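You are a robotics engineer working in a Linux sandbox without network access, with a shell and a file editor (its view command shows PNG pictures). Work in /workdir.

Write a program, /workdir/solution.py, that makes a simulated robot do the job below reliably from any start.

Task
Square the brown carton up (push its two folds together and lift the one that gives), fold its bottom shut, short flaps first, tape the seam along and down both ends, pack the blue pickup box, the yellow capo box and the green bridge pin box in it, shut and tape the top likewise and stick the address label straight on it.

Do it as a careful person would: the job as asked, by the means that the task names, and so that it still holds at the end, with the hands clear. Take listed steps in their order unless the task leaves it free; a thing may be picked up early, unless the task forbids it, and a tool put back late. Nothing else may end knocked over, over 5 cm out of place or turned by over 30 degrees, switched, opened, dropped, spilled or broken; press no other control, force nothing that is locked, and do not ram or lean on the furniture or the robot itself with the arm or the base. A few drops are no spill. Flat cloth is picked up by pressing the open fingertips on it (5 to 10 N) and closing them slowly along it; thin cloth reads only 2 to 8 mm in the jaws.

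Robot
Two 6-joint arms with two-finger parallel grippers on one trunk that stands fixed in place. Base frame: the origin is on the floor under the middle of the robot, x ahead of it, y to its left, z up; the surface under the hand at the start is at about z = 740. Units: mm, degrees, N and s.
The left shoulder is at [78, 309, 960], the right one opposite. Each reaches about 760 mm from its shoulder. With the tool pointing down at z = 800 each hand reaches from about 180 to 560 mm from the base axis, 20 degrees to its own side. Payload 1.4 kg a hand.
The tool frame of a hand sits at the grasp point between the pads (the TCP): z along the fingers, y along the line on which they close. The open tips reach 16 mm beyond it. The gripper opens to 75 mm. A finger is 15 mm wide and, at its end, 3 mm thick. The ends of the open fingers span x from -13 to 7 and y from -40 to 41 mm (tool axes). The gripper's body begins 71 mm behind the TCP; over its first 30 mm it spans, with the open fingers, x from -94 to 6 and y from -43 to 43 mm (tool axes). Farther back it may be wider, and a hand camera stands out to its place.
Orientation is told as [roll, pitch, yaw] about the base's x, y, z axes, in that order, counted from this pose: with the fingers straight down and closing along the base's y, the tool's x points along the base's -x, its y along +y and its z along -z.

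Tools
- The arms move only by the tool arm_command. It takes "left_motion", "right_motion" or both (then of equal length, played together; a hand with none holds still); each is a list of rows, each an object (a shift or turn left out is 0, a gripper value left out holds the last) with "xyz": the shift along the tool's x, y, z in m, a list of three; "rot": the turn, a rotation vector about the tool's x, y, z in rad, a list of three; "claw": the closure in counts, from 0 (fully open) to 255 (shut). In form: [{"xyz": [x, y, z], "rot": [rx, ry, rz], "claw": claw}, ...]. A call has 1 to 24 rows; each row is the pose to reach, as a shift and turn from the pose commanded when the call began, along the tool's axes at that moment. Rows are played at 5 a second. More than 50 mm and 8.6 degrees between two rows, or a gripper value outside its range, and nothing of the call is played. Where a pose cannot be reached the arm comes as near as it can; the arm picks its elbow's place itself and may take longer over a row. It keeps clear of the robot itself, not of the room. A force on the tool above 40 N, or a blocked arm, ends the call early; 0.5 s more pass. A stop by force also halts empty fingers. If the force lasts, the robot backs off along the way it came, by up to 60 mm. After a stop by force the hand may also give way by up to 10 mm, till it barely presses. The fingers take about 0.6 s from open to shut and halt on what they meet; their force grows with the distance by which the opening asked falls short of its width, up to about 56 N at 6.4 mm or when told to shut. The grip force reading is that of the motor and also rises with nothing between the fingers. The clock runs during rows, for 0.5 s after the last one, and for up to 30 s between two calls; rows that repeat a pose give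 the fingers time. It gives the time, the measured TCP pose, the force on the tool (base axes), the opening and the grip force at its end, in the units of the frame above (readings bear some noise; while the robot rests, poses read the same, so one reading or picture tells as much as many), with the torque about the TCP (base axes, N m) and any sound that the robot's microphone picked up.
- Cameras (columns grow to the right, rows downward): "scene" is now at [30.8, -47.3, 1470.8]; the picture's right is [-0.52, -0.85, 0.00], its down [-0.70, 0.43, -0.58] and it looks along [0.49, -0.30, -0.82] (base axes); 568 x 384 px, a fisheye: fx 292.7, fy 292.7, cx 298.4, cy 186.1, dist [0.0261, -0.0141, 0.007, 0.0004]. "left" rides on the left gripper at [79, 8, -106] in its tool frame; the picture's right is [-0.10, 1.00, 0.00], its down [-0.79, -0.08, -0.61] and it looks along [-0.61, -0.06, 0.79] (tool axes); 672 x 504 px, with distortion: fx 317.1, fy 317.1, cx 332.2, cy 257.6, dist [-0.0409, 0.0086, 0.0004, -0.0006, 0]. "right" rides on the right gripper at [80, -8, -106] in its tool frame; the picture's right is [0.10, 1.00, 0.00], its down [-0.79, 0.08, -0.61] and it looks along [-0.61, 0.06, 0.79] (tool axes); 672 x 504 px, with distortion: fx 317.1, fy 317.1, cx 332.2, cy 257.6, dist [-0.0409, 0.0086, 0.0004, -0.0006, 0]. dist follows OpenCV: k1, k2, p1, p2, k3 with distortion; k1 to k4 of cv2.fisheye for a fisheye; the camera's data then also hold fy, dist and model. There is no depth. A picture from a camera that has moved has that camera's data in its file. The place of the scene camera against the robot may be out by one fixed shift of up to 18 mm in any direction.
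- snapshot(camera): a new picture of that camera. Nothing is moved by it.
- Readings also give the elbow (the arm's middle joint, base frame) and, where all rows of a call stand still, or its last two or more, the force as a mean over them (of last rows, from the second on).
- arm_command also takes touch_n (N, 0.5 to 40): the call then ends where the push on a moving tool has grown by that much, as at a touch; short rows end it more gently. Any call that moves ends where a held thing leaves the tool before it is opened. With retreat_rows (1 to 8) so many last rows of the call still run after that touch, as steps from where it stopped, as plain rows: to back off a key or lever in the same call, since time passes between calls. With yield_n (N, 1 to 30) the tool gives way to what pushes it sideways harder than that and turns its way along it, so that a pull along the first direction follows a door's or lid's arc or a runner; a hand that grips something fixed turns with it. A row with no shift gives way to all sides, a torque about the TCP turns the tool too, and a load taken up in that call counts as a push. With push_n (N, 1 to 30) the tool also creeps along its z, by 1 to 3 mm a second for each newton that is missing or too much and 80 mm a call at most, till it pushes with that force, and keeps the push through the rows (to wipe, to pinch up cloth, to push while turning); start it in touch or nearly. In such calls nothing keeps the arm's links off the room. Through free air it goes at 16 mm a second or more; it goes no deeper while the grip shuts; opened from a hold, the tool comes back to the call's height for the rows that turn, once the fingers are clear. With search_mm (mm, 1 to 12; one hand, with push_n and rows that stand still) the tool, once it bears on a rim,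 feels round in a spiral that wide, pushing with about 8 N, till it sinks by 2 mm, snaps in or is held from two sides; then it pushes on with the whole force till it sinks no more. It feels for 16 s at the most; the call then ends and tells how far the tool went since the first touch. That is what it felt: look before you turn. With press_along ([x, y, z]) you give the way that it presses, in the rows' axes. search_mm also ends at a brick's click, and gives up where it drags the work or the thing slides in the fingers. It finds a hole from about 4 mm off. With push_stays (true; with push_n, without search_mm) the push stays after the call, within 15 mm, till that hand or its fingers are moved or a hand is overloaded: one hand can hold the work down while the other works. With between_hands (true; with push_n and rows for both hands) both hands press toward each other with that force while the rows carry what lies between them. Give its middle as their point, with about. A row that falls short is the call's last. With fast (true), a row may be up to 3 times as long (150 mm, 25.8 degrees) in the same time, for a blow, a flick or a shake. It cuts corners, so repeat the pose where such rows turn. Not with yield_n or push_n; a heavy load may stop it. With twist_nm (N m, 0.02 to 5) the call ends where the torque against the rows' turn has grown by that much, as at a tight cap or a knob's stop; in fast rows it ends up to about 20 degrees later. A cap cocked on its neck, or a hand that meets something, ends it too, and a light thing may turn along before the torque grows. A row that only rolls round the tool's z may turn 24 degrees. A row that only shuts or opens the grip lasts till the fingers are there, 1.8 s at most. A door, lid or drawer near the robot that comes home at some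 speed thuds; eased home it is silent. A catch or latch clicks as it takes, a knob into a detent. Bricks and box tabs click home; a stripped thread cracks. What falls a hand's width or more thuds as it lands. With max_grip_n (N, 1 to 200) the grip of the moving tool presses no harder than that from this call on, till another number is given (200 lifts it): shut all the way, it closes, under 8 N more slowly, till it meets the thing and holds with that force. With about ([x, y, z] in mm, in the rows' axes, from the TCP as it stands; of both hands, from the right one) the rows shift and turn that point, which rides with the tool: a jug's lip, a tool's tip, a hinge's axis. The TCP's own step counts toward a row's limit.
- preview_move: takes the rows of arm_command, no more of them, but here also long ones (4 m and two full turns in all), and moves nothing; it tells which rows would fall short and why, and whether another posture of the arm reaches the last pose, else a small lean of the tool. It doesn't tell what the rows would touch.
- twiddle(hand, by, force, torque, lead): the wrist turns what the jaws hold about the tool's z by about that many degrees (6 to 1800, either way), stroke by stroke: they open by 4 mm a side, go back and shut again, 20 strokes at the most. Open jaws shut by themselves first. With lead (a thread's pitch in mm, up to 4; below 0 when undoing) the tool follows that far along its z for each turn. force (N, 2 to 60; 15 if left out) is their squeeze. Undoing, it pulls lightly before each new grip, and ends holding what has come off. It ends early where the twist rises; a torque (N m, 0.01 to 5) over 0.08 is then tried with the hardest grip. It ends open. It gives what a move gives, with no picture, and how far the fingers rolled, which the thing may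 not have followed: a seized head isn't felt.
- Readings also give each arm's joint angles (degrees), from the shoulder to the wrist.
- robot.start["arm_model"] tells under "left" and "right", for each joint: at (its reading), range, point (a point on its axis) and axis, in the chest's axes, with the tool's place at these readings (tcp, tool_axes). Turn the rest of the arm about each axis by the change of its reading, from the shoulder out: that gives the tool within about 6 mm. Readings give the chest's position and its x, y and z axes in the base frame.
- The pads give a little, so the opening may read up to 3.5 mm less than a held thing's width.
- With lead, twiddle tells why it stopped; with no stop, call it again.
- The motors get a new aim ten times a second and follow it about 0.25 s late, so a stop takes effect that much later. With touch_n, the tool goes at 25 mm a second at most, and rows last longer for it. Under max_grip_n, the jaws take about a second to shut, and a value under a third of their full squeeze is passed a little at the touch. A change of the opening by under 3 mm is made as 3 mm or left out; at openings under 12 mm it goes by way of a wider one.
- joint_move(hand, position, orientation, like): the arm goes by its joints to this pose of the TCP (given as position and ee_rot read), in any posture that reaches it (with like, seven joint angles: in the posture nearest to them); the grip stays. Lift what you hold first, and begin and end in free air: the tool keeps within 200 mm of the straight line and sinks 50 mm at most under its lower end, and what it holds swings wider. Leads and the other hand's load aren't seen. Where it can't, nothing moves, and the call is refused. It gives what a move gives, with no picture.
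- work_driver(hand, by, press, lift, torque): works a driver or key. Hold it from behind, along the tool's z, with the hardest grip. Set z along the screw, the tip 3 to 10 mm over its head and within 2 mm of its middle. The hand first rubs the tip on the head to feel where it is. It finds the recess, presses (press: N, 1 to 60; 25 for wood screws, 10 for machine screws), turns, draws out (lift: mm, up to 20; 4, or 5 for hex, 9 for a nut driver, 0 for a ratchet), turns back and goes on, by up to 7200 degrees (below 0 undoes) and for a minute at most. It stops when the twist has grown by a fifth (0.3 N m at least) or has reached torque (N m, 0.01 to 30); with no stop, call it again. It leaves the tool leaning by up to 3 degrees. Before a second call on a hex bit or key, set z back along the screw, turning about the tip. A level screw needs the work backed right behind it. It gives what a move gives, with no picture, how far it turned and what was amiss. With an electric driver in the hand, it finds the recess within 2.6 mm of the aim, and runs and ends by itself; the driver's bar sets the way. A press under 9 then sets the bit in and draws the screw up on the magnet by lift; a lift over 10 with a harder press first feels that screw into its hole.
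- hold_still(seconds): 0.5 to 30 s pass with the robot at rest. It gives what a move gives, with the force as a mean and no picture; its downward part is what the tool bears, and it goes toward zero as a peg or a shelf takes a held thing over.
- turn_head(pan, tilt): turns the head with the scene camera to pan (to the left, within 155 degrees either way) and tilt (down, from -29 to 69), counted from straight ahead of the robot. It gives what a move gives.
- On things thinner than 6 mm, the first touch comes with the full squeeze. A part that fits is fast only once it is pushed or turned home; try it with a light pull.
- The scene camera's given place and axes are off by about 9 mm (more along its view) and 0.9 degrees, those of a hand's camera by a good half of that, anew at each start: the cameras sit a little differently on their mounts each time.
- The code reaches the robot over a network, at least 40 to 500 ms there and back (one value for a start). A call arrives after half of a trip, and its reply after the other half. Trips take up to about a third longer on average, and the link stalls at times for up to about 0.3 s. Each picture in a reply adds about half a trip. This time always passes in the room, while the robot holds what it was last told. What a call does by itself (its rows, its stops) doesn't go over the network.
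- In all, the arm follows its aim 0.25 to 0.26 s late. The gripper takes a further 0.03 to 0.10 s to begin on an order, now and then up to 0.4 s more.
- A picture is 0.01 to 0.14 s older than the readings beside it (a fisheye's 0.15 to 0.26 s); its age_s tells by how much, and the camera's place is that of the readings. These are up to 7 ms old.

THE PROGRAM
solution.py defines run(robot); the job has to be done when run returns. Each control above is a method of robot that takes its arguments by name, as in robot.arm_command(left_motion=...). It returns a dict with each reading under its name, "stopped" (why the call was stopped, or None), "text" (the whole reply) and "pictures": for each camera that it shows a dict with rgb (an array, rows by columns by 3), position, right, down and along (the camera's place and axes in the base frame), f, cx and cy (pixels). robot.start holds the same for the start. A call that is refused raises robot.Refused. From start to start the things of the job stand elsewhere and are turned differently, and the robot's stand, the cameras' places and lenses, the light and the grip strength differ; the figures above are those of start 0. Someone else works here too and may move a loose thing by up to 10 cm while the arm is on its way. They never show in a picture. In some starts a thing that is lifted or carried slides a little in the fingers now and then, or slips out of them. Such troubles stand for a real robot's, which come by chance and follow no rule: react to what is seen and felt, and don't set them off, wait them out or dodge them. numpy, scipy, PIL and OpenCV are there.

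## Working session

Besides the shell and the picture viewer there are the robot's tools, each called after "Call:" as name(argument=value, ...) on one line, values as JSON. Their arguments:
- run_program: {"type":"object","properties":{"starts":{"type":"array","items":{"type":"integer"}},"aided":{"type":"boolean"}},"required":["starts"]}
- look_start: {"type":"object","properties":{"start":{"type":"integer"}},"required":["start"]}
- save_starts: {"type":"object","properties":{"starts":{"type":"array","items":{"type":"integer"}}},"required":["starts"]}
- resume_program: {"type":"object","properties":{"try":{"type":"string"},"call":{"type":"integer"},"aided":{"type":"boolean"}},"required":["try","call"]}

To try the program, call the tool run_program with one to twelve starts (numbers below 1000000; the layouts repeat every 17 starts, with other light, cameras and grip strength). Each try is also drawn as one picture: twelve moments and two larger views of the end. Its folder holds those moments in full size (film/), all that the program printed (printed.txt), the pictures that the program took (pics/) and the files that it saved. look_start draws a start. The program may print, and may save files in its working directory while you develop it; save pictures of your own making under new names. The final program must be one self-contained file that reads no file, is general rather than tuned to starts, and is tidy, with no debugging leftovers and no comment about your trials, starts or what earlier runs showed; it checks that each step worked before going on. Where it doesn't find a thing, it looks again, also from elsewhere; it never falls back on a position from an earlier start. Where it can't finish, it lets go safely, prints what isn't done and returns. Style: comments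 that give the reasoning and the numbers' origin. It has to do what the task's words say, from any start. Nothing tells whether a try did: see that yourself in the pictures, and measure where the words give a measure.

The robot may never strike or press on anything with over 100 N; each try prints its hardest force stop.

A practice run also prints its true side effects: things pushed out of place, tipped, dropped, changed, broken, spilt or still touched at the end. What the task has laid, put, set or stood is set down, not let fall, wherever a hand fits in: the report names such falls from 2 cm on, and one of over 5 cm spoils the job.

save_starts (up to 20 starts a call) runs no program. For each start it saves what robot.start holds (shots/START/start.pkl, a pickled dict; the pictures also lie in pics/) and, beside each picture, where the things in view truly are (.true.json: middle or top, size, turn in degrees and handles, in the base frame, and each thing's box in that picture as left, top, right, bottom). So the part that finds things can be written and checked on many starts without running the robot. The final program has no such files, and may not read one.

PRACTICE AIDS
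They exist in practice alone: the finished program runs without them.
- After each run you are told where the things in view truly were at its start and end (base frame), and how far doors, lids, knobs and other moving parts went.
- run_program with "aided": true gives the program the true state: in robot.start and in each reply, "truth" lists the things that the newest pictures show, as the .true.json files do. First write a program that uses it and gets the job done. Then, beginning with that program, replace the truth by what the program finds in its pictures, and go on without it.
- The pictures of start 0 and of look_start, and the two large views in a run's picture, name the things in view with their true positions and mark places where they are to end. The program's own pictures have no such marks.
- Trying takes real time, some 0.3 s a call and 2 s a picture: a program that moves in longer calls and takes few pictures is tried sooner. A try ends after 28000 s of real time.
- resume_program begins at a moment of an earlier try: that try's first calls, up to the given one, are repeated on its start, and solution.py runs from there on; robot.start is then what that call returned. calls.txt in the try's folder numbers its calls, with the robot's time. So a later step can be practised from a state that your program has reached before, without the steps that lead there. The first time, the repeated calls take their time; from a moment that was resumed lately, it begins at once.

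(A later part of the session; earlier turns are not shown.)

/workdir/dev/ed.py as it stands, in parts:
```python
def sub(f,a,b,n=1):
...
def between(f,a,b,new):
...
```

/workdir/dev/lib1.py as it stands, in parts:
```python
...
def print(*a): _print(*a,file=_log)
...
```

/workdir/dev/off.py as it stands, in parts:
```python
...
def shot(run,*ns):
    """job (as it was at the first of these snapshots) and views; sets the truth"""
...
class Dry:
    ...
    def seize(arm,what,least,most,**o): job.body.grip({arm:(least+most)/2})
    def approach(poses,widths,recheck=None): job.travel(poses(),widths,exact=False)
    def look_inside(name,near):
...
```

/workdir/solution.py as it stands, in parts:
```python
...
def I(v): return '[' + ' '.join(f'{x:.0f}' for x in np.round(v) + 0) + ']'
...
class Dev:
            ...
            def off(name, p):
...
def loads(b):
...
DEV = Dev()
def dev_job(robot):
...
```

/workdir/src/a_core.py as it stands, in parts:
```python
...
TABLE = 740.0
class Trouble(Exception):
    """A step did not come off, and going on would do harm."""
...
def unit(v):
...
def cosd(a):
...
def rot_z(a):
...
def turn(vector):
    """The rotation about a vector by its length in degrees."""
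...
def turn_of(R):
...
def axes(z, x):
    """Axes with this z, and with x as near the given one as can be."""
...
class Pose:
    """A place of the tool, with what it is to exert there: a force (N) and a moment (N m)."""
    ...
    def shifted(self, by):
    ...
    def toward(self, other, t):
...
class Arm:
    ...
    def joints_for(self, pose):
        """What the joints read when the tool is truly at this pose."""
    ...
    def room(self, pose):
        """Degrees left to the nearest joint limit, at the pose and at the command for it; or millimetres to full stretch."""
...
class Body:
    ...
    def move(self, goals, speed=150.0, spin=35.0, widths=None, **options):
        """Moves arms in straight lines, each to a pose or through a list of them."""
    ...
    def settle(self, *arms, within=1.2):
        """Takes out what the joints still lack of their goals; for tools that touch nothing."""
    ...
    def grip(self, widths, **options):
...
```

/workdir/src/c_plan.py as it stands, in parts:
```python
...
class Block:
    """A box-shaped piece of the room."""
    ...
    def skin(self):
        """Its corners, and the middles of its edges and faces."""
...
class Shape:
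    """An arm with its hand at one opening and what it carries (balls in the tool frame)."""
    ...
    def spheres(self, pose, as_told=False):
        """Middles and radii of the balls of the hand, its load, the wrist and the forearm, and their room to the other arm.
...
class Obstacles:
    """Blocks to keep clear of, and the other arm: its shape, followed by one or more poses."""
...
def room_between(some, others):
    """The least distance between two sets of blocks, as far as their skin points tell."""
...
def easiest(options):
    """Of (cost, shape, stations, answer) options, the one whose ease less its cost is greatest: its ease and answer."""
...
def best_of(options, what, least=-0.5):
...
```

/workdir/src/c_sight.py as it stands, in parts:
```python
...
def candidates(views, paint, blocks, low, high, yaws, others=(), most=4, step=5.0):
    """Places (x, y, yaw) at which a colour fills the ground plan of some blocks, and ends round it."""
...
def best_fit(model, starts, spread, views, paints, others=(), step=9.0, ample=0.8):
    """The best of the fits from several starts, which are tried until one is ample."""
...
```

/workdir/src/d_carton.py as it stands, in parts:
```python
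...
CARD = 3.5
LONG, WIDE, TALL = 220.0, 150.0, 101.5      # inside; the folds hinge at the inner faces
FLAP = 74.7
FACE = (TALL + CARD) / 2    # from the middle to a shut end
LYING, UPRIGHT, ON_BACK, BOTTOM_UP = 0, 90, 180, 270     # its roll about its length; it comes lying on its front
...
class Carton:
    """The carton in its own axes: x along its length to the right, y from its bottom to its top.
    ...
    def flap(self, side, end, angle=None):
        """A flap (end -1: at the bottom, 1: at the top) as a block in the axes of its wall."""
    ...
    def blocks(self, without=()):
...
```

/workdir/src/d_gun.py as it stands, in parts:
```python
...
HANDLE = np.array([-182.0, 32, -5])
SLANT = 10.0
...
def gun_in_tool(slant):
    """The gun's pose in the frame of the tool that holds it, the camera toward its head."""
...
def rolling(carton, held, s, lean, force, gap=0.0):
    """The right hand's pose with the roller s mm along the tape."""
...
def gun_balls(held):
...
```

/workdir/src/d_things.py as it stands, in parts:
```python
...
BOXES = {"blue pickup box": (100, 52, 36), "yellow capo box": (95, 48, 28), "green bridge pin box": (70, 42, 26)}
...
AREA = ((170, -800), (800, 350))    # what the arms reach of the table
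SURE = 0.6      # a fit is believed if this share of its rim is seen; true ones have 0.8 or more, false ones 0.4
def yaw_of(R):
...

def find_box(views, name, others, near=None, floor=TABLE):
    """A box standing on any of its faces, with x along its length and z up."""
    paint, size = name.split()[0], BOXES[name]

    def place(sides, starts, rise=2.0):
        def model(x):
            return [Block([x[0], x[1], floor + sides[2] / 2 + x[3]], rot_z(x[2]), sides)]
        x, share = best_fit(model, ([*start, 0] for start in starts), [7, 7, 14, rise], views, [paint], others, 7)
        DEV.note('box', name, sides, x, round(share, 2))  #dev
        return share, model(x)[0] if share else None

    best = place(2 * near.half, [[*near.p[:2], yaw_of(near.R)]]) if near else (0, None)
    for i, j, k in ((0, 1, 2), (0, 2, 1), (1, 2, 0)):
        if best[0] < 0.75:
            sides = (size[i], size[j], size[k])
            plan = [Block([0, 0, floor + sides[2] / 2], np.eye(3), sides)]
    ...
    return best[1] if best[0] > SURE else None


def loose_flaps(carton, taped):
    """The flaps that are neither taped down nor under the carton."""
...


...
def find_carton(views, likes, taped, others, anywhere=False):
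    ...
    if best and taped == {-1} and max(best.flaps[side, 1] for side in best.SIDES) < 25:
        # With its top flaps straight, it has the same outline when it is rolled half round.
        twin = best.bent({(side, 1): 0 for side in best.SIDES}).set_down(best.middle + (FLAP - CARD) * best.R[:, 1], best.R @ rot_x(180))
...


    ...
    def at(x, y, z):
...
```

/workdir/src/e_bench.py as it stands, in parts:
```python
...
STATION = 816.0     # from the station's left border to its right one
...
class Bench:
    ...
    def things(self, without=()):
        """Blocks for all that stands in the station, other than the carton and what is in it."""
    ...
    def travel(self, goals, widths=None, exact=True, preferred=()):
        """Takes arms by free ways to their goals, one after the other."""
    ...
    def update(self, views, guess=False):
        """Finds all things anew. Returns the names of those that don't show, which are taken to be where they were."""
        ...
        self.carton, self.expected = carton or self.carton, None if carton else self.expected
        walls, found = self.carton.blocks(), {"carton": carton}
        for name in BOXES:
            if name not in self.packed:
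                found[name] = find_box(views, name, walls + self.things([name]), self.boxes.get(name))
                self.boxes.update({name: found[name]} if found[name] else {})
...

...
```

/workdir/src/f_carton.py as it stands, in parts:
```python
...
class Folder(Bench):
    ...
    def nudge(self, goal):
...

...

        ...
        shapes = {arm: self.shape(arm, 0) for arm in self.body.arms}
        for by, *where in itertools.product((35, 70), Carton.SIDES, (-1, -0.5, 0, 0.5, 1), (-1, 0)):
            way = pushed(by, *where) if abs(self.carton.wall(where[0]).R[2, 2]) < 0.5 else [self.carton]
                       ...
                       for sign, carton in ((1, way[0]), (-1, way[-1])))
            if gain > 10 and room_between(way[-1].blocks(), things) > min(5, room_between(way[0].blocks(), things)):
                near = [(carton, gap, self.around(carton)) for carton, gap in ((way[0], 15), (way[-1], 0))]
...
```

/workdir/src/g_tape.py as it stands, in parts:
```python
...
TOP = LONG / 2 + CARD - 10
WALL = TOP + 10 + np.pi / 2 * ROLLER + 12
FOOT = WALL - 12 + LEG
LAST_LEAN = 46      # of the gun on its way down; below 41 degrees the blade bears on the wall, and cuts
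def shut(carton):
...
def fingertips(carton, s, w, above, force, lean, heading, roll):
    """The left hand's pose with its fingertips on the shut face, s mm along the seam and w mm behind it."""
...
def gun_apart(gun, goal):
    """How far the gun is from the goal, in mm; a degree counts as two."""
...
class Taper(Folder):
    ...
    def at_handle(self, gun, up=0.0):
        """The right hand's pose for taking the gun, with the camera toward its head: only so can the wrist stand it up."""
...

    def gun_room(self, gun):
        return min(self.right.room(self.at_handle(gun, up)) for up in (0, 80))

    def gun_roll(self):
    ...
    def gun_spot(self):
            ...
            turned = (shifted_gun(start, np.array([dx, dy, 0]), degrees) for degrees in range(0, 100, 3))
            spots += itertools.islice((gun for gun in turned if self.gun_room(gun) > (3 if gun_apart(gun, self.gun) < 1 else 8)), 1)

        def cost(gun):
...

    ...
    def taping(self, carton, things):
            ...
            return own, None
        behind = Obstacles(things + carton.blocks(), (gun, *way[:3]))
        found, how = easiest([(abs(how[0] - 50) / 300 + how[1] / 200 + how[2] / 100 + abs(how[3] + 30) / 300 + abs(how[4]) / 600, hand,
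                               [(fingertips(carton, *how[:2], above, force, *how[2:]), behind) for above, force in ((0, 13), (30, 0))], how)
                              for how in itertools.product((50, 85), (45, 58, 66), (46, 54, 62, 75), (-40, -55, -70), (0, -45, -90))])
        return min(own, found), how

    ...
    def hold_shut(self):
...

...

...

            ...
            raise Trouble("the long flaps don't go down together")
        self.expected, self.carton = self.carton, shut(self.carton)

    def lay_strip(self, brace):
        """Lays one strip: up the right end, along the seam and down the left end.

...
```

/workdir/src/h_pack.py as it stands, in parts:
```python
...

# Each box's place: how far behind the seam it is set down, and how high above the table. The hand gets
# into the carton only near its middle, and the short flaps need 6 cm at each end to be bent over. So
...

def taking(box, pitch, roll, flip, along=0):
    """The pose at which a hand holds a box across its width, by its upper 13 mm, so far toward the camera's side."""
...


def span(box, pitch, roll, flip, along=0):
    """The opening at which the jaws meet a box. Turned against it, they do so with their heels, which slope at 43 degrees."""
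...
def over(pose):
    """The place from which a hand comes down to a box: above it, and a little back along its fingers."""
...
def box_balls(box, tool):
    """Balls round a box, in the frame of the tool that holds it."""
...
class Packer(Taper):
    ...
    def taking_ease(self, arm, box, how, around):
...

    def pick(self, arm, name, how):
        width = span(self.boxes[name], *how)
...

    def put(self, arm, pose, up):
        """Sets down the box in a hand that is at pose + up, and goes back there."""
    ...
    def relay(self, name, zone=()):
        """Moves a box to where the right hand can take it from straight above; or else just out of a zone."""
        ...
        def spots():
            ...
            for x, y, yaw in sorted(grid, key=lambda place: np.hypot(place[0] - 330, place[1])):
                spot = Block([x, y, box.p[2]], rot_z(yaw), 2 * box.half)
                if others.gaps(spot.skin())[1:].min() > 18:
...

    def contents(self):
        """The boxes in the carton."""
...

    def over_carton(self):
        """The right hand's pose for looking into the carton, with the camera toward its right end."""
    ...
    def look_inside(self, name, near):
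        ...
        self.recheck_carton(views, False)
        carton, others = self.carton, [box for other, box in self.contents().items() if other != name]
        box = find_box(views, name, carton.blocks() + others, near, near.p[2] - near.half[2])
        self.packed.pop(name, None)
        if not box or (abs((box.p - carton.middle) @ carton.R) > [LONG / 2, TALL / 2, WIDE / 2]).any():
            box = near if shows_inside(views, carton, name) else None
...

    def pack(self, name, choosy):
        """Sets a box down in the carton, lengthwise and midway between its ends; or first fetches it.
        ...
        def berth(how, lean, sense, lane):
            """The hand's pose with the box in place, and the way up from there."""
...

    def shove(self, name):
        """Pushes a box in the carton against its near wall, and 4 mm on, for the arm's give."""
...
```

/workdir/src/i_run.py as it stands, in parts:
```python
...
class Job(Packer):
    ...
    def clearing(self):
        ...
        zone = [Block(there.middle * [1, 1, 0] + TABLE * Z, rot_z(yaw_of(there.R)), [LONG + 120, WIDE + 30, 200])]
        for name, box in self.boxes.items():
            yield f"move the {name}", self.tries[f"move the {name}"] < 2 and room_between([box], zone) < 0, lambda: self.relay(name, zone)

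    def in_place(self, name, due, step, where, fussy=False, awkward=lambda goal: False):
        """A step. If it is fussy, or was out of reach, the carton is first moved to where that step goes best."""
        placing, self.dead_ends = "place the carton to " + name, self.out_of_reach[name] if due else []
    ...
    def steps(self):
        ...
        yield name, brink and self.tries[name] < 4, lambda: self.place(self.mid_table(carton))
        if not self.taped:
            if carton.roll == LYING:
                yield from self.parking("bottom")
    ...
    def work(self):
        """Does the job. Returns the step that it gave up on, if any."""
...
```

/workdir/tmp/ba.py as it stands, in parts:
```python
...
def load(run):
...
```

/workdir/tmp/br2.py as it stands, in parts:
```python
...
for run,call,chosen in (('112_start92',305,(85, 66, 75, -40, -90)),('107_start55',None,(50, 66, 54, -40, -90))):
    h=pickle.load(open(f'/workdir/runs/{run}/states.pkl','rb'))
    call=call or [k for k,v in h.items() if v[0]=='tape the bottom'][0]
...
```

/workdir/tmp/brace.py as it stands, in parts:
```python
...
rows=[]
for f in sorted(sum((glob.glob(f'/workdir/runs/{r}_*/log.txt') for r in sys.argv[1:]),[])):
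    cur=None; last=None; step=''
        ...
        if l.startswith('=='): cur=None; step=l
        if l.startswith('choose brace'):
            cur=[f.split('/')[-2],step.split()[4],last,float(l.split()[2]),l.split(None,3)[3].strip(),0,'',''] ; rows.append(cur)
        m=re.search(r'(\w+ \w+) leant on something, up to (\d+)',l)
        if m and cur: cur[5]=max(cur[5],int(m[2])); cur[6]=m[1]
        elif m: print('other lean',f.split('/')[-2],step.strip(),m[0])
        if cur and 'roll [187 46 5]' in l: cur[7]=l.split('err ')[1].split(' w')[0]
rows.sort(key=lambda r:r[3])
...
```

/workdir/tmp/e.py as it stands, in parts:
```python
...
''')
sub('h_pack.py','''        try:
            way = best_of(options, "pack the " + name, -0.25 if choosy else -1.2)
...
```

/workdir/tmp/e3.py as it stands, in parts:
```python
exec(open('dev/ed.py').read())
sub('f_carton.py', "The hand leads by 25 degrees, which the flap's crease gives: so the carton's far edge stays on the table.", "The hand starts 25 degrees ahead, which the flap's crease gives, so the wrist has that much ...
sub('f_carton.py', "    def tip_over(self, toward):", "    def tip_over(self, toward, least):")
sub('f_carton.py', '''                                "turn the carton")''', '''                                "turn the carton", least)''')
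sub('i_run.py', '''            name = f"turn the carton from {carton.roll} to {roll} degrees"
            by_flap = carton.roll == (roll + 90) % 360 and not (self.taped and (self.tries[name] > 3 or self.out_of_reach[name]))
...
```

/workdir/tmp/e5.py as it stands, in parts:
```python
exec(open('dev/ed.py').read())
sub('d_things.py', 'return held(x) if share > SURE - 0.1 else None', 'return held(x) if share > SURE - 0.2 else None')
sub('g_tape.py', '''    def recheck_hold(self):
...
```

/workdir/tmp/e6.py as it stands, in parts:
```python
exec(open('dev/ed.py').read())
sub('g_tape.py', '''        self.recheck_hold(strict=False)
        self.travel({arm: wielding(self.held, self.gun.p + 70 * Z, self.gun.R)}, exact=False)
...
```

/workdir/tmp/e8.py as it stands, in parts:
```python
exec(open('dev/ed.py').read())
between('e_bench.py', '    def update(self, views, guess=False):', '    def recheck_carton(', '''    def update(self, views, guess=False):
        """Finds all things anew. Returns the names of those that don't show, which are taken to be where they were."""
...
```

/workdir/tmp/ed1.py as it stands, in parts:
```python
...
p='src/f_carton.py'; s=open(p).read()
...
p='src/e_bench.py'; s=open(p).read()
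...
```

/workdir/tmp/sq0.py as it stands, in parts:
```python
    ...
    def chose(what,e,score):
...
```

```bash
cd /workdir; export OMP_NUM_THREADS=1 OPENBLAS_NUM_THREADS=1; cat > tmp/br3.py <<'EOF'
from off import *
import re
out=[]
for f in sorted(sum((glob.glob(f'/workdir/runs/{r}_*/log.txt') for r in ('104','105','106','107','112')),[])):
    h=pickle.load(open(f.replace('log.txt','states.pkl'),'rb')); cur=None; rows=[]
    for l in open(f):
        if l.startswith('=='): call=int(l.split()[1]); cur=None
        if l.startswith('choose brace') and 'None' not in l: cur=[call,eval(l.split(None,3)[3]),0,None,None]; rows.append(cur)
        m=re.search(r'leant on something, up to (\d+)',l)
        if m and cur: cur[2]=max(cur[2],int(m[1]))
        if cur and l.strip().startswith('held') : cur[3]=cur[3] if cur[4] else l.split('held')[1].split(']')[0]
        if cur and 'roll [187 46 5]' in l: cur[4]=l.split('err ')[1].split(' w')[0]
    for call,chosen,lean,slid,done in rows:
        if not done: continue
        self=job=loads(h[call][1])['job']
        held, carton = gun_in_tool(SLANT), shut(job.carton)
        gun, hand = Shape(self.right, 22, gun_balls(held)), Shape(self.left, 0)
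        way = [rolling(carton, held, *step) for step in ((TOP, LAST_LEAN, 0), (WALL, LAST_LEAN, 6), (FOOT + 5, LAST_LEAN, 5))]
        pose=fingertips(carton,*chosen[:2],0,13,*chosen[2:]); p,r,room=hand.spheres(pose)
        best=[]
        for w in way:
            m,rr,_=gun.spheres(w); d=(cdist(p,m)-r[:,None]-rr)[-8:]; i,j=np.unravel_index(d.argmin(),d.shape); best.append((round(d.min()),int(i-3),int(j-len(m)),I(m[j]-p[-8+i])))
        out.append((min(best),f.split('/')[-2],chosen,lean,slid,I(job.left.joints_for(pose))))
for o in sorted(out,key=lambda o:o[0][0])[:22]: print(*o)
print(len(out),[o[0][0] for o in sorted(out,key=lambda o:o[0][0])])
EOF
dev/py tmp/br3.py
```

```text
(50, 3, -16, '[-14 -99 -3]') 112_start92 (85, 66, 75, -40, -90) 14  [-0.  -0.2  0.7  0.6 [22 63 54 28 21 39]
(51, 2, -16, '[-54 -85 6]') 104_start43 (85, 66, 75, -40, -45) 0  [-0.2  0.  -0.1  0.  [41 78 34 20 20 5]
(55, 2, -16, '[-48 -86 -38]') 107_start66 (85, 66, 54, -40, -45) 0  [ 0.3 -0.1  0.3  0.1 [35 53 51 44 43 -8]
(56, 1, -16, '[-75 -67 -32]') 104_start36 (85, 58, 54, -40, -45) 0  [ 0.  -0.  -0.2 -0.1 [34 57 60 36 43 -7]
(56, 2, -16, '[-45 -95 -13]') 104_start44 (85, 58, 62, -40, -90) 0  [-0.2 -0.   0.1  0.1 [23 55 58 38 33 43]
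(56, 2, -16, '[-56 -85 -28]') 105_start54 (50, 58, 62, -40, -45) 0  [-0.2  0.1 -0.3 -0.1 [35 63 55 26 36 4]
(56, 1, -16, '[-68 -81 -10]') 105_start56 (85, 58, 54, -40, -45) 0  [-0.  -0.   0.2  0.1 [36 48 60 37 46 -5]
(56, 2, -16, '[-61 -85 -16]') 105_start57 (85, 66, 54, -40, -90) 0  [ 0.  -0.   0.1  0.  [31 58 48 49 41 31]
(56, 1, -16, '[-71 -75 -25]') 105_start58 (85, 66, 54, -40, -45) 0  [-0.1 -0.  -0.  -0.  [28 61 52 42 43 -10]
(56, 2, -16, '[-46 -96 4]') 105_start61 (85, 66, 62, -40, -90) 0  [-0.6 -0.   0.8  0.7 [22 62 45 47 32 40]
(56, 1, -16, '[-72 -74 -27]') 105_start61 (85, 66, 54, -40, -45) 0  [-0.8  0.1  1.4  1.5 [27 59 56 42 41 -5]
(56, 2, -16, '[-60 -75 -43]') 105_start64 (50, 58, 54, -40, -45) 0  [-0.1 -0.  -0.1 -0.  [37 59 55 28 45 -1]
(56, 2, -16, '[-58 -79 -40]') 106_start48 (50, 58, 54, -40, -45) 0  [ 0.   0.  -0.5 -0.4 [37 61 52 33 46 -1]
(56, 1, -16, '[-81 -57 -37]') 106_start49 (85, 66, 46, -40, -45) 0  [-0.  -0.   0.5  0.4 [37 59 51 43 50 -11]
(56, 1, -16, '[-82 -58 -34]') 106_start52 (85, 66, 46, -40, -45) 0  [ 0.3 -0.1 -1.3 -1.1 [38 60 49 45 49 -10]
(56, 2, -16, '[-52 -92 0]') 106_start77 (85, 66, 75, -40, -45) 0  [-0.2  0.   0.6  0.5 [38 58 57 15 22 8]
(56, 1, -16, '[-78 -56 -45]') 107_start63 (85, 58, 46, -40, -45) 0  [ 0.2 -0.1 -0.6 -0.5 [37 55 60 38 49 -8]
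(56, 2, -16, '[-56 -88 -23]') 107_start68 (85, 58, 54, -40, -90) 0  [-0.1  0.  -0.1 -0.2 [32 55 53 47 42 37]
(56, 1, -16, '[-80 -60 -36]') 107_start68 (85, 66, 46, -40, -45) 0  [ 0.5 -0.1 -1.8 -1.6 [36 59 51 47 50 -7]
(56, 1, -16, '[-78 -58 -44]') 107_start69 (85, 58, 46, -40, -45) 0  [ 0.1 -0.1 -0.2 -0.2 [37 55 59 39 50 -8]
(56, 2, -16, '[-34 -99 -18]') 107_start75 (85, 66, 75, -40, -45) 0  [ 0.1 -0.   0.1  0.1 [23 53 67 15 24 4]
(56, 1, -16, '[-69 -80 -11]') 107_start81 (85, 58, 54, -40, -45) 0  [ 0.   0.  -0.5 -0.3 [36 47 61 36 44 -2]
75 [50, 51, 55, 56, 56, 56, 56, 56, 56, 56, 56, 56, 56, 56, 56, 56, 56, 56, 56, 56, 56, 56, 56, 56, 56, 56, 56, 57, 57, 57, 57, 57, 57, 57, 57, 57, 57, 57, 57, 57, 58, 58, 58, 58, 58, 58, 58, 58, 58, 58, 58, 58, 59, 59, 59, 59, 59, 59, 59, 59, 59, 59, 59, 60, 60, 60, 60, 60, 60, 61, 62, 62, 63, 67, 71]
```

```bash
cd /workdir; cat dev/ed.py; cat tmp/x_drop.py | head -30; sed -n 150,200p dev/devlib.py; cat src/d_carton.py | sed -n 1,99p
```

```text
def sub(f,a,b,n=1):
    s=open(f'/workdir/src/{f}').read(); assert s.count(a)>=1,(f,a); assert n==0 or s.count(a)==n,(f,a,s.count(a)); open(f'/workdir/src/{f}','w').write(s.replace(a,b))
def between(f,a,b,new):
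    s=open(f'/workdir/src/{f}').read(); assert s.count(a)==1,(f,a,s.count(a)); i=s.index(a); j=s.index(b,i) if b else len(s); open(f'/workdir/src/{f}','w').write(s[:i]+new+s[j:])
def run(robot):
    try:
        job = dev_job(robot); body, R = job.body, job.right
        def attempt(f):
            try: f(); return True
            except (Trouble, body.robot.Refused) as t:
                DEV.note(DEV.n, 'TROUBLE', t); job.let_go(); return False
        def true_gun():
            t = DEV.truth['red tape gun']; return f"{I(DEV.at(t['centre']))} yaw {t['yaw']} tilt {t['tilt']} age {DEV.n - t['n']} | mine {I(job.gun.p + job.gun.R @ [-141.5, 50.3, 1])} {yaw_of(job.gun.R):.0f}"
        def park():
            job.tries.clear()
            for k in range(5):
                job.watch(thoroughly=k == 0 and parked)
                DEV.note('GUN', true_gun())
                name, due, step = next(job.parking('x'))
                if not due: return True
                job.tries[name] += 1; shaken = not attempt(step)
                if shaken: job.watch(True)
        job.watch(); parked = False
        g = 'green bridge pin box'
        if False:
            attempt(lambda: job.draw_nearer(g)); job.watch(); DEV.note('HOOKED', I(job.boxes[g].p), yaw_of(job.boxes[g].R), job.boxes[g].half)
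        park(); parked = True
        seed = int(job.gun_home.p[0] * 10) % 4
        for k, t in enumerate(np.array([0.25, 0.48, 0.68, 0.86]) + 0.035 * seed - 0.03):
            end = (-1, 1)[(k + seed) % 2]
            c = job.carton.folded(90).placed(400, -200, -80, BOTTOM_UP if end < 0 else UPRIGHT).bent({(s, end): (50 if s in ('front', 'back') else 90) for s in Carton.SIDES})
            if end > 0: c = c.bent({(s, -1): 90 for s in Carton.SIDES}).placed(400, -200, -80)
            c = job.spot_for_tape(c)
            if not attempt(job.take_gun): continue
DEV = Dev()
def dev_job(robot):
    robot = DEV.hook(robot)
    if RESUME:
        d = loads(base64.b64decode(RESUME[1])); job = DEV.job = d['job']; DEV.n, DEV.gauge, DEV.seen = RESUME[0], d['gauge'], d['seen']
        job.body.robot = robot; job.body.take(robot.start)
    else:
        job = DEV.job = Job(robot); job.survey()
    return job
def dev_run(robot, stop_at=None):
    DEV.stop_at = stop_at
    try:
        job = dev_job(robot); left = job.work(); DEV.note('END', left, DEV.n, round(time.time() - DEV.t0), 'clock', job.body.reply['clock']); print('END', left)
        t = DEV.truth.get('address label')
        if t and DEV.gauge: DEV.note('label', I((DEV.at(t['centre']) - job.carton.middle) @ job.carton.R), 'yaw', t['yaw'] - yaw_of(job.carton.R), t['tilt'], t['size'])
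    except SystemExit: DEV.note('END stop')
    except Exception: DEV.note('END crash', traceback.format_exc()); print('crash')


# ------------------------------------------------------------------ the carton

CARD = 3.5
LONG, WIDE, TALL = 220.0, 150.0, 101.5      # inside; the folds hinge at the inner faces
FLAP = 74.7
FACE = (TALL + CARD) / 2    # from the middle to a shut end
LYING, UPRIGHT, ON_BACK, BOTTOM_UP = 0, 90, 180, 270     # its roll about its length; it comes lying on its front
LEG = 50.0                  # the tape runs so far down the ends, as on the leaflet; the two strips don't quite meet


class Carton:
    """The carton in its own axes: x along its length to the right, y from its bottom to its top.

    Its origin is the middle of the front wall's inner face, and z points from there into it.
    square is the angle of the folds: 0 when flat, 90 when squared up.
    """
    SIDES = ("front", "right", "back", "left")

    def __init__(self, p, R, square, flaps=None):
        self.p, self.R, self.square = np.array(p, float), R, square
        self.flaps = dict(flaps or {(side, end): 0.0 for side in self.SIDES for end in (-1, 1)})

    def at(self, x=0.0, y=0.0, z=0.0):
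        return self.p + self.R @ [x, y, z]

    @property
    def middle(self):
        return self.at(x=WIDE / 2 * cosd(self.square), z=WIDE / 2 * sind(self.square))

    def moved(self, middle, R):
        return Carton(middle - R @ self.R.T @ (self.middle - self.p), R, self.square, self.flaps)

    def folded(self, square, fixed="front"):
        """The carton with its folds at another angle, and one long wall where it was."""
        shift = self.wall(fixed).p - Carton(self.p, self.R, square).wall(fixed).p
        return Carton(self.p + shift, self.R, square, self.flaps)

    def bent(self, flaps):
        return Carton(self.p, self.R, self.square, {**self.flaps, **flaps})

    @property
    def upper_end(self):
        return 1 if self.R[2, 1] > 0 else -1

    @property
    def way(self):
        """The direction of the seams, to the left."""
        return self.R[:, 0] * np.sign(self.R[1, 0])

    @property
    def near_side(self):
        return "front" if self.R[0, 2] > 0 else "back"

    @property
    def far_side(self):
        return "back" if self.R[0, 2] > 0 else "front"

    def wall(self, side):
        """A wall as a block: x along it, y to the top, z inward."""
        c, s = WIDE * cosd(self.square), WIDE * sind(self.square)
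        x, z, angle, length = {"front": (0, 0, 0, LONG), "back": (c, s, 180, LONG),
                               "right": (c / 2 + LONG / 2, s / 2, self.square, WIDE),
                               "left": (c / 2 - LONG / 2, s / 2, self.square + 180, WIDE)}[side]
        R = self.R @ rot_y(-angle)
        return Block(self.at(x=x, z=z) - CARD / 2 * R[:, 2], R, [length, TALL, CARD])

    def flap(self, side, end, angle=None):
        """A flap (end -1: at the bottom, 1: at the top) as a block in the axes of its wall."""
        wall = self.wall(side)
        R = wall.R @ rot_x(end * (self.flaps[side, end] if angle is None else angle))
        hinge = wall.at(y=end * (TALL / 2 - (0 if side in ("front", "back") else CARD)))    # short ones lie deeper
        return Block(hinge + end * FLAP / 2 * R[:, 1], R, [2 * wall.half[0] - 2 * CARD, FLAP, CARD])

    def blocks(self, without=()):
        return [self.wall(side) for side in self.SIDES] + [self.flap(*key) for key in self.flaps if key not in without]

    @property
    def lowest(self):
        return min(block.p[2] - abs(block.R[2]) @ block.half for block in self.blocks())

    @property
    def roll(self):
        """LYING, BOTTOM_UP, ON_BACK or UPRIGHT."""
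        return 90 * round(atan2d(self.R[2, 1], self.R[2, 2]) / 90) % 360

    def set_down(self, middle, R, above=0.0):
        """The carton standing on the table with these axes, its middle over the given point."""
        middle = np.array([middle[0], middle[1], 0.0])
        return self.moved(middle + (TABLE + above - self.moved(middle, R).lowest) * Z, R)

    def placed(self, x, y, yaw, roll=None):
        return self.set_down((x, y), rot_z(yaw) @ rot_x(self.roll if roll is None else roll))

    def way_to(self, goal, steps):
        """The carton as it turns and shifts evenly to the goal, always on the table."""
        poses = (Pose(self.middle, self.R).toward(Pose(goal.middle, goal.R), t) for t in np.linspace(0, 1, steps + 1))
        return [self.set_down(pose.p, pose.R) for pose in poses]
```

```bash
cd /workdir; cat > tmp/ed1.py <<'EOF'
exec(open('dev/ed.py').read())
between('d_things.py','def find_box(','def loose_flaps','''def askew(box, floor=TABLE):
    """Whether a box leans or lies on something."""
    return box.R[2, 2] < cosd(6) or box.p[2] - box.half[2] > floor + 10


def find_box(views, name, others, near=None, floor=TABLE, area=AREA):
    """A box on any of its faces, or else lying askew; x is along its length, and z is up or nearly so."""
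    paint, (long, wide, low) = name.split()[0], BOXES[name]
    faces, level, free = ((long, wide, low), (long, low, wide), (wide, low, long)), [7, 7, 14, 2], [8, 8, 12, 7, 10, 8]

    def place(sides, starts, loose):
        def model(x):
            tilt = turn([*x[4:], 0]) if loose is free else np.eye(3)
            return [Block([x[0], x[1], floor + sides[2] / 2 + x[3]], rot_z(x[2]) @ tilt, sides)]
        x, share = best_fit(model, starts, loose, views, [paint], others, 7)
        DEV.note('box', name, sides, x, round(share, 2))  #dev
        return share - 0.1 * (loose is free), model(x)[0] if share else None       # a freer fit has to be better to count

    def spots(sides, up):
        return candidates(views, paint, [Block([0, 0, floor + sides[2] / 2 + up], np.eye(3), sides)], *area, np.arange(0, 180, 12), others, 3)

    fits = [(0, None)]
    if near:
        start = [*near.p[:2], yaw_of(near.R), near.p[2] - near.half[2] - floor, *turn_of(rot_z(-yaw_of(near.R)) @ near.R)[:2]]
        fits.append(place(2 * near.half, [start], free) if askew(near, floor) else place(2 * near.half, [[*start[:3], 0]], level))
    gone = fits[-1][0] < SURE
    for sides in faces:
        if max(share for share, _ in fits) < 0.75:
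            fits.append(place(sides, ([*spot, 0] for spot in spots(sides, 0)), level))
    for sides in faces[:2] if gone else ():
        if max(share for share, _ in fits) < 0.7:       # propped up at an end or a side, or on top of another box
            tilts = ((14, 0, 20), (14, 0, -20), (12, 30, 0), (12, -30, 0), (30, 0, 0))
            fits.append(place(sides, ([*spot, *tilt] for spot in spots(sides, 16) for tilt in tilts), free))
    share, box = max(fits, key=lambda found: found[0])
    return box if share > SURE else None


''')
sub('e_bench.py','''        walls, found = self.carton.blocks(), {"carton": carton}
''','''        walls, found = self.carton.blocks(), {"carton": carton}
        # The next station's green mat could pass for a box.
        area = AREA if self.border is None else ((self.front, self.border - STATION + 40), (AREA[1][0], self.border + 50))
''')
sub('e_bench.py','self.things([name]), self.boxes.get(name))','self.things([name]), self.boxes.get(name), TABLE, area)')

# gun parking
sub('g_tape.py','''    def gun_room(self, gun):
        return min(self.right.room(self.at_handle(gun, up)) for up in (0, 80))
''','''    def gun_room(self, gun, farther=0):
        """The room that the arm's joints have for taking the gun, also if it lies so much farther off."""
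        out = unit((gun.p + gun.R @ HANDLE - self.right.base) * [1, 1, 0])
        return min(self.right.room(self.at_handle(gun, up).shifted(by * out)) for up in (0, 80) for by in {0, farther})
''')
sub('g_tape.py','''            spots += itertools.islice((gun for gun in turned if self.gun_room(gun) > (3 if gun_apart(gun, self.gun) < 1 else 8)), 1)
''','''            # The soft arm drags the gun up to a centimetre short of its goal.
            spots += itertools.islice((gun for gun in turned if (self.gun_room(gun) > 3 if gun_apart(gun, self.gun) < 1 else
                                                                 self.gun_room(gun, 12) > 8)), 1)
''')
# brace
sub('g_tape.py','''        behind = Obstacles(things + carton.blocks(), (gun, *way[:3]))
''','''        behind = Obstacles(things + carton.blocks(), (Shape(self.right, 22, gun_balls(held) + [0, 0, 0, 5]), *way[:3]))      # the gun sways
''')
sub('g_tape.py','itertools.product((50, 85), (45, 58, 66), (46, 54, 62, 75), (-40, -55, -70), (0, -45, -90))','itertools.product((50, 85, 95), (45, 58, 66), (46, 54, 62, 75), (-40, -55, -70), (0, -45, -90, -135))')
sub('g_tape.py','easiest([(abs(how[0] - 50) / 300 + how[1] / 200','easiest([(((how[0] - 50) / 90) ** 2 + how[1] / 200')
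# nudge
sub('f_carton.py','itertools.product((35, 70), Carton.SIDES','itertools.product((15, 35, 70), Carton.SIDES')
sub('f_carton.py','if gain > 10 and','if gain > 5 + by / 12 and')

# packing
between('h_pack.py',"# Each box's place",'def taking(','''# How far behind the seam each box is set down. The hand gets into the carton only near its middle, and
# the short flaps need 6 cm at each end to be bent over. So the blue box is then shoved to the near
# wall, and the green one goes on the yellow one.
LANES = {"blue pickup box": 4, "yellow capo box": 16, "green bridge pin box": 16}


''')
sub('h_pack.py','spot = Block([x, y, box.p[2]], rot_z(yaw), 2 * box.half)','spot = Block([x, y, TABLE + box.half[2]], rot_z(yaw), 2 * box.half)')
between('h_pack.py','    def pick(self','    def put(self','''    def grab(self, arm, name, box, how):
        """Comes down to a box and grips it. Returns the hand's pose."""
        take = taking(box, *how)
        self.body.move({arm: take}, speed=60)
        self.seize(arm, name, 2 * box.half[1] - 6, span(box, *how) + 4, max_grip_n=30)
        self.boxes.pop(name, None)
        self.packed.pop(name, None)
        arm.load, self.carried = box_balls(box, take), (name, box, take)
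        return take

    def pick(self, arm, name, how):
        width = span(self.boxes[name], *how) + 14
        self.approach(lambda: {arm: over(taking(self.boxes[name], *how))}, {arm: width}, functools.partial(self.recheck_box, name))
        self.body.move({arm: over(self.grab(arm, name, self.boxes[name], how))}, speed=80)

''')
between('h_pack.py','    def contents(self','    def over_carton','''    def contents(self, without=None):
        """The boxes in the carton."""
        carton = self.carton
        return {name: Block(carton.middle + carton.R @ box.p, carton.R @ box.R, 2 * box.half)
                for name, box in self.packed.items() if name != without}

    def behind_seam(self, box):
        """How far the middle of a box, and its farthest corner, lie behind the seam."""
        depths = (box.skin() - self.carton.middle) @ np.cross(self.carton.way, Z)
        return depths.mean(), depths.max()

''')
sub('h_pack.py','''        carton, others = self.carton, [box for other, box in self.contents().items() if other != name]
        box = find_box(views, name, carton.blocks() + others, near, near.p[2] - near.half[2])
''','''        carton = self.carton
        box = find_box(views, name, [*carton.blocks(), *self.contents(name).values()], near, near.p[2] - near.half[2],
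                       (carton.middle[:2] - LONG / 2, carton.middle[:2] + LONG / 2))
''')
between('h_pack.py','    def pack(self','    def shove(','''    def berth(self, name, box, how, lean, sense, aside):
        """The hand's pose with a box in its place, on whatever lies there; and the way up from there.

        The hand is nearly as long and as wide as the carton. Leaning a little toward the robot, it keeps
        its wrist off the far flap.
        """
        way, lane, floor = self.carton.way, LANES[name] + aside, self.carton.middle[2] - FACE + 2 * CARD
        far, tilt = np.cross(way, Z), turn(-lean * way)
        for other in self.contents(name).values():
            middle, back = self.behind_seam(other)
            if abs(middle - lane) < back - middle + box.half[1] - 6:
                floor = max(floor, other.p[2] + abs(other.R[2]) @ other.half)
        edge = self.carton.middle * [1, 1, 0] + (lane - box.half[1]) * far + floor * Z
        tilted = Block(edge + tilt @ (box.half[1] * far + box.half[2] * Z), tilt @ axes(Z, sense * way), 2 * box.half)
        return taking(tilted, *how), (TABLE + TALL + FLAP + 25 - floor) * Z + (1.4 * lean - lane) * far

    def pack(self, name, choosy):
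        """Sets a box down in the carton, lengthwise and midway between its ends; or first fetches it."""
        arm, box = self.right, self.boxes.get(name)
        if not box or (abs((box.p - self.carton.middle) @ self.carton.R) < [LONG / 2, TALL, WIDE / 2]).all():
            return self.recover(name, box)
        shape, around, options = self.shape(arm, 2 * box.half[1] + 7), self.around(without=[name]), []
        inside = Obstacles([*self.carton.blocks(), *self.contents().values()])
        for pitch, flip, along in itertools.product((8, 0), (0, 180), (0, 3, -3)):
            how = (pitch, 0, flip, 2 * pitch - 4 + along)
            found = self.taking_ease(arm, box, how, around)
            for lean, sense, aside in itertools.product((3, 7, 11), (1, -1), (0, 4)) if found > (0.2 if choosy else -0.5) else ():
                put, up = self.berth(name, box, how, lean, sense, aside)
                options.append((lean / 100 + abs(along) / 50 + aside / 50 + (1 - found) / 2, shape,
                                [(put.shifted(t * up), inside) for t in (0, 1, 0.3, 0.6)], (how, lean, sense, aside)))
        if not options:
            return self.relay(name)
        way = best_of(options, "pack the " + name, -0.25 if choosy else -1.2)
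        self.pick(arm, name, way[0])
        self.approach(lambda: {arm: Pose.shifted(*self.berth(name, box, *way))}, None)
        self.put(arm, *self.berth(name, box, *way))
        self.look_inside(name, self.boxes[name])

    def recover(self, name, seen):
        """For a box that has slipped from the hand: if it is in the carton, and the hand gets at it there, sets it down anew."""
        arm, way = self.right, self.carton.way
        self.look_inside(name, seen or Block(self.carton.middle - 28 * Z, axes(Z, way), BOXES[name]))
        if name not in self.packed:
            raise Trouble(f"the {name} is not to be seen")
        box, options = self.contents()[name], []
        shape, inside = self.shape(arm, 2 * box.half[1] + 10), Obstacles([*self.carton.blocks(), *self.contents(name).values()])
        for pitch, roll, flip, along, lean in itertools.product((8, 0, 16), range(-16, 17, 4), (0, 180), range(-24, 25, 8), (3, 7)):
            place = ((pitch, 0, flip, along), lean, np.sign(box.R[:, 0] @ way), 0)
            take, (put, up) = taking(box, pitch, roll, flip, along), self.berth(name, box, *place)
            stations = [take, put, *(Pose(take.p + t * (put.p + up - take.p), take.R) for t in (0.3, 0.6, 1))]
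            options.append((abs(roll) / 40 + abs(along) / 100 + lean / 100, shape, [(pose, inside) for pose in stations], (roll, stations[-1], place)))
        found, best = easiest(options)
        DEV.chose('recover', found, 0)  #dev
        if found > -1.2:
            roll, above, place = best
            how = (place[0][0], roll, *place[0][2:])
            self.travel({arm: above}, {arm: 2 * box.half[1] + 10})
            self.body.move({arm: taking(box, *how).toward(above, 0.15)}, speed=60)
            self.body.settle(arm, within=2)
            self.body.move({arm: self.grab(arm, name, box, how).shifted(14 * Z)}, speed=40)
            self.put(arm, *self.berth(name, box, *place))
            self.look_inside(name, self.boxes[name])

''')
sub('i_run.py','''        if not self.taped:
            if carton.roll == LYING:''','''        for name, box in self.boxes.items():
            if any(askew(box) and other is not box and room_between([box], [other]) < 8 for other in self.boxes.values()):
                yield f"lay the {name} flat", self.tries[f"lay the {name} flat"] < 3, lambda: self.relay(name)
        if not self.taped:
            if carton.roll == LYING:''')
EOF
python3 tmp/ed1.py; export OMP_NUM_THREADS=1 OPENBLAS_NUM_THREADS=1; cat > tmp/t1.py <<'EOF'
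from off import *
for ns in ((448,449,450),(448,449,450,452,455),(448,449,450,452,455,458,461,464,467),(477,478,479)):
    job,views=shot('112_start84',*ns); t0=time.time()
    note=DEV.note; DEV.note=lambda *a: a[0]=='box' and note(*a)
    print(ns, job.update(views), round(time.time()-t0,1)); DEV.note=note
    for k,b in job.boxes.items(): print('   ',k,I(b.p),I(DEV.at(DEV.truth[k]['centre'])) if k in DEV.truth else None,round(np.degrees(np.arccos(b.R[2,2]))),DEV.truth.get(k,{}).get('tilt'),askew(b))
EOF
dev/py tmp/t1.py 2>&1 | cut -c1-160
```

```text
box blue pickup box (100, 52, 36) [315.3 153.5 142.8   1. ] 0.6
box blue pickup box (100, 36, 52) [308.2 157.2 151.8  -0.9] 0.61
box blue pickup box (52, 36, 100) [283.5 159.6 167.7   1.4] 0.45
box blue pickup box (100, 52, 36) [306.  153.1 137.3  20.5  -0.3  24.8] 0.85
box yellow capo box [95. 48. 28.] [359.8 107.4 135.2   1.2] 0.79
box green bridge pin box [70. 42. 26.] [404.3 229.9 120.5   0. ] 0.79
(448, 449, 450) [] 4.3
    yellow capo box [360 107 755] [359 108 754] 0 0 False
    green bridge pin box [404 230 753] [405 229 753] 0 0 False
    blue pickup box [306 153 778] [305 154 777] 25 24 True
box blue pickup box (100, 52, 36) [313.7 158.3 147.8   0.1] 0.48
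box blue pickup box (100, 36, 52) [309.7 156.5 164.4  -1. ] 0.54
box blue pickup box (52, 36, 100) [283.8 165.7 159.6   0.4] 0.38
box blue pickup box (100, 52, 36) [306.5 153.9   2.2  17.2 -12.4  -2.4] 0.6
box blue pickup box (100, 36, 52) [299.7 149.7 135.7  17.3   4.   25.5] 0.64
box yellow capo box [95. 48. 28.] [360.2 107.8 134.8   1.1] 0.57
box yellow capo box (95, 48, 28) [360.6 107.6 134.7   0.5] 0.57
box yellow capo box (95, 28, 48) [357.1 110.6 136.5  -2. ] 0.35
box yellow capo box (48, 28, 95) [366.4 100.2 104.5  -0.6] 0.3
box yellow capo box (95, 48, 28) [360.2 108.  134.7   1.2  -0.8   0.8] 0.57
box yellow capo box (95, 28, 48) [359.  109.3 136.4  -9.6 -33.9   3. ] 0.52
box green bridge pin box [70. 42. 26.] [402.9 227.6 119.2  -0.8] 0.69
box green bridge pin box (70, 42, 26) [402.9 227.  120.4  -0.6] 0.7
box green bridge pin box (70, 26, 42) [403.1 224.2 126.9  -0.6] 0.57
box green bridge pin box (42, 26, 70) [400.3 219.9 146.5  -0.1] 0.39
(448, 449, 450, 452, 455) ['blue pickup box', 'yellow capo box'] 14.4
    yellow capo box [359 107 755] [359 108 754] 0 0 False
    green bridge pin box [403 227 752] [405 229 753] 0 0 False
box blue pickup box (100, 52, 36) [311.4 156.4 149.5   2.1] 0.52
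box blue pickup box (100, 36, 52) [311.  157.6 149.   -2. ] 0.56
box blue pickup box (52, 36, 100) [282.1 161.1 113.9   1.7] 0.39
box blue pickup box (100, 52, 36) [305.8 151.9 137.3  18.3   1.7  24.6] 0.83
box yellow capo box [95. 48. 28.] [360.1 107.4 135.    0.4] 0.76
box green bridge pin box [70. 42. 26.] [403.4 227.1 119.1  -1. ] 0.81
(448, 449, 450, 452, 455, 458, 461, 464, 467) [] 9.8
    yellow capo box [360 107 754] [359 108 754] 0 0 False
    green bridge pin box [403 227 752] [405 229 753] 0 0 False
    blue pickup box [306 152 776] [305 154 777] 25 24 True
box blue pickup box (100, 52, 36) [314.4 155.4 146.9   1.3] 0.6
box blue pickup box (100, 36, 52) [312.9 161.6 166.1   0.3] 0.54
box blue pickup box (52, 36, 100) [285.6 161.6 137.9   1.4] 0.46
box blue pickup box (100, 52, 36) [309.3 152.9 142.3  12.  -14.   17.6] 0.81
box yellow capo box [95. 48. 28.] [360.1 107.8 135.2   1.2] 0.79
box green bridge pin box [70. 42. 26.] [404.5 227.6 120.    0.6] 0.71
box green bridge pin box (70, 42, 26) [405.  229.5 118.5   0.1] 0.75
(477, 478, 479) [] 4.5
    yellow capo box [360 108 755] [359 108 754] 0 0 False
    green bridge pin box [405 230 753] [405 229 753] 0 0 False
    blue pickup box [309 153 770] [305 154 777] 22 24 True
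```

```bash
cd /workdir; cat > tmp/ed1.py <<'EOF'
exec(open('dev/ed.py').read())
sub('d_things.py','views, [paint], others, 7)\n        DEV.note(\'box\'','views, [paint], others, 7, 0.9 if loose is free else 0.8)\n        DEV.note(\'box\'')
sub('d_things.py','''            fits.append(place(sides, ([*spot, *tilt] for spot in spots(sides, 16) for tilt in tilts), free))
''','''            places = [[*box.p[:2], yaw_of(box.R)] for _, box in fits if box and tuple(2 * box.half) == sides] + spots(sides, 16)[:2]
            fits.append(place(sides, ([*spot, *tilt] for spot in places for tilt in tilts), free))
''')
EOF
python3 tmp/ed1.py; export OMP_NUM_THREADS=1 OPENBLAS_NUM_THREADS=1; dev/py tmp/t1.py 2>&1 | grep -v -E "^box (y|g)|^    (y|g)|52, 36, 100" | cut -c1-160
```

```text
box blue pickup box (100, 52, 36) [315.3 153.5 142.8   1. ] 0.6
box blue pickup box (100, 36, 52) [308.2 157.2 151.8  -0.9] 0.61
box blue pickup box (100, 52, 36) [305.9 152.9 137.1  20.5  -0.4  25.1] 0.89
(448, 449, 450) [] 5.7
    blue pickup box [306 153 779] [305 154 777] 25 24 True
box blue pickup box (100, 52, 36) [313.7 158.3 147.8   0.1] 0.48
box blue pickup box (100, 36, 52) [309.7 156.5 164.4  -1. ] 0.54
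box blue pickup box (100, 52, 36) [306.4 152.4 136.9  18.    0.8  24.9] 0.84
(448, 449, 450, 452, 455) [] 7.6
    blue pickup box [306 152 776] [305 154 777] 25 24 True
box blue pickup box (100, 52, 36) [311.4 156.4 149.5   2.1] 0.52
box blue pickup box (100, 36, 52) [311.  157.6 149.   -2. ] 0.56
box blue pickup box (100, 52, 36) [305.8 151.9 137.3  18.1   1.6  24.4] 0.85
(448, 449, 450, 452, 455, 458, 461, 464, 467) [] 10.9
    blue pickup box [306 152 776] [305 154 777] 24 24 True
box blue pickup box (100, 52, 36) [314.4 155.4 146.9   1.3] 0.6
box blue pickup box (100, 36, 52) [312.9 161.6 166.1   0.3] 0.54
box blue pickup box (100, 52, 36) [306.  153.3 137.4  20.5  -0.3  25. ] 0.87
(477, 478, 479) [] 5.0
    blue pickup box [306 153 779] [305 154 777] 25 24 True
```

```bash
cd /workdir; cat > tmp/ed1.py <<'EOF'
exec(open('dev/ed.py').read())
between('i_run.py','''        for name, box in self.boxes.items():
            if any(askew''','''        if not self.taped:
            if carton.roll == LYING:''','''        for name, box in self.boxes.items():
            step = f"lay the {name} flat"
            yield step, askew(box) and not carton.holds(box.p) and self.tries[step] < 3, lambda: self.relay(name)
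''')
sub('d_carton.py','''    @property
    def lowest(self):''','''    def holds(self, point):
        return (abs((point - self.middle) @ self.R) < [LONG / 2, TALL, WIDE / 2]).all() and self.roll == UPRIGHT

    @property
    def lowest(self):''')
sub('h_pack.py','if not box or (abs((box.p - self.carton.middle) @ self.carton.R) < [LONG / 2, TALL, WIDE / 2]).all():','if not box or self.carton.holds(box.p):')
sub('h_pack.py','if not box or (abs((box.p - carton.middle) @ carton.R) > [LONG / 2, TALL / 2, WIDE / 2]).any():','if not box or not carton.holds(box.p):')
EOF
python3 tmp/ed1.py; cat > tmp/x_boxdrop.py <<'EOF'
def run(robot):
    try:
        job = dev_job(robot); put = job.put; drops = dict(DROPS)
        def put2(arm, pose, up):
            name = job.carried[0]
            if name in drops and up[2] > 100:
                t, side = drops.pop(name)
                job.body.move({arm: pose.shifted(t * up + np.array(side, float))}, speed=70)
                job.body.grip({arm: job.carried[1].half[1] * 2 + 12}); job.body.grip({arm: 0})
                raise Trouble('practice drop of ' + name)
            put(arm, pose, up)
        job.put = put2
        pack = DEV.pack
        def pack2(j):
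            del j.put
            try: return pack(j)
            finally: j.put = put2
        DEV.pack = pack2
        DEV.stop_at = lambda j, n: 'top flap' in n
        print(job.work())
    except SystemExit: DEV.note('END stop')
    except Exception: DEV.note('END crash', traceback.format_exc()); print('crash')
EOF
(echo "DROPS = {'yellow capo box': (1, (0,0,0)), 'green bridge pin box': (0.6, (0,0,0))}"; cat tmp/x_boxdrop.py) | python3 dev/b.py 112_start84 468; grep "^== .*pack\|^== .*room" runs/112_start85/log.txt runs/112_start89/log.txt
```

```text
runs/112_start85/log.txt:== 437 pack the blue pickup box #1 (691 s)
runs/112_start85/log.txt:== 476 make room #1 (728 s)
runs/112_start85/log.txt:== 489 pack the yellow capo box #1 (745 s)
runs/112_start85/log.txt:== 513 pack the yellow capo box #2 (772 s)
runs/112_start85/log.txt:== 546 pack the green bridge pin box #1 (808 s)
runs/112_start85/log.txt:== 569 pack the green bridge pin box #2 (832 s)
runs/112_start89/log.txt:== 456 pack the blue pickup box #1 (791 s)
runs/112_start89/log.txt:== 479 pack the blue pickup box #2 (814 s)
runs/112_start89/log.txt:== 510 make room #1 (847 s)
runs/112_start89/log.txt:== 523 pack the yellow capo box #1 (869 s)
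runs/112_start89/log.txt:== 541 pack the yellow capo box #2 (892 s)
runs/112_start89/log.txt:== 567 pack the green bridge pin box #1 (929 s)
runs/112_start89/log.txt:== 593 pack the green bridge pin box #2 (963 s)
```

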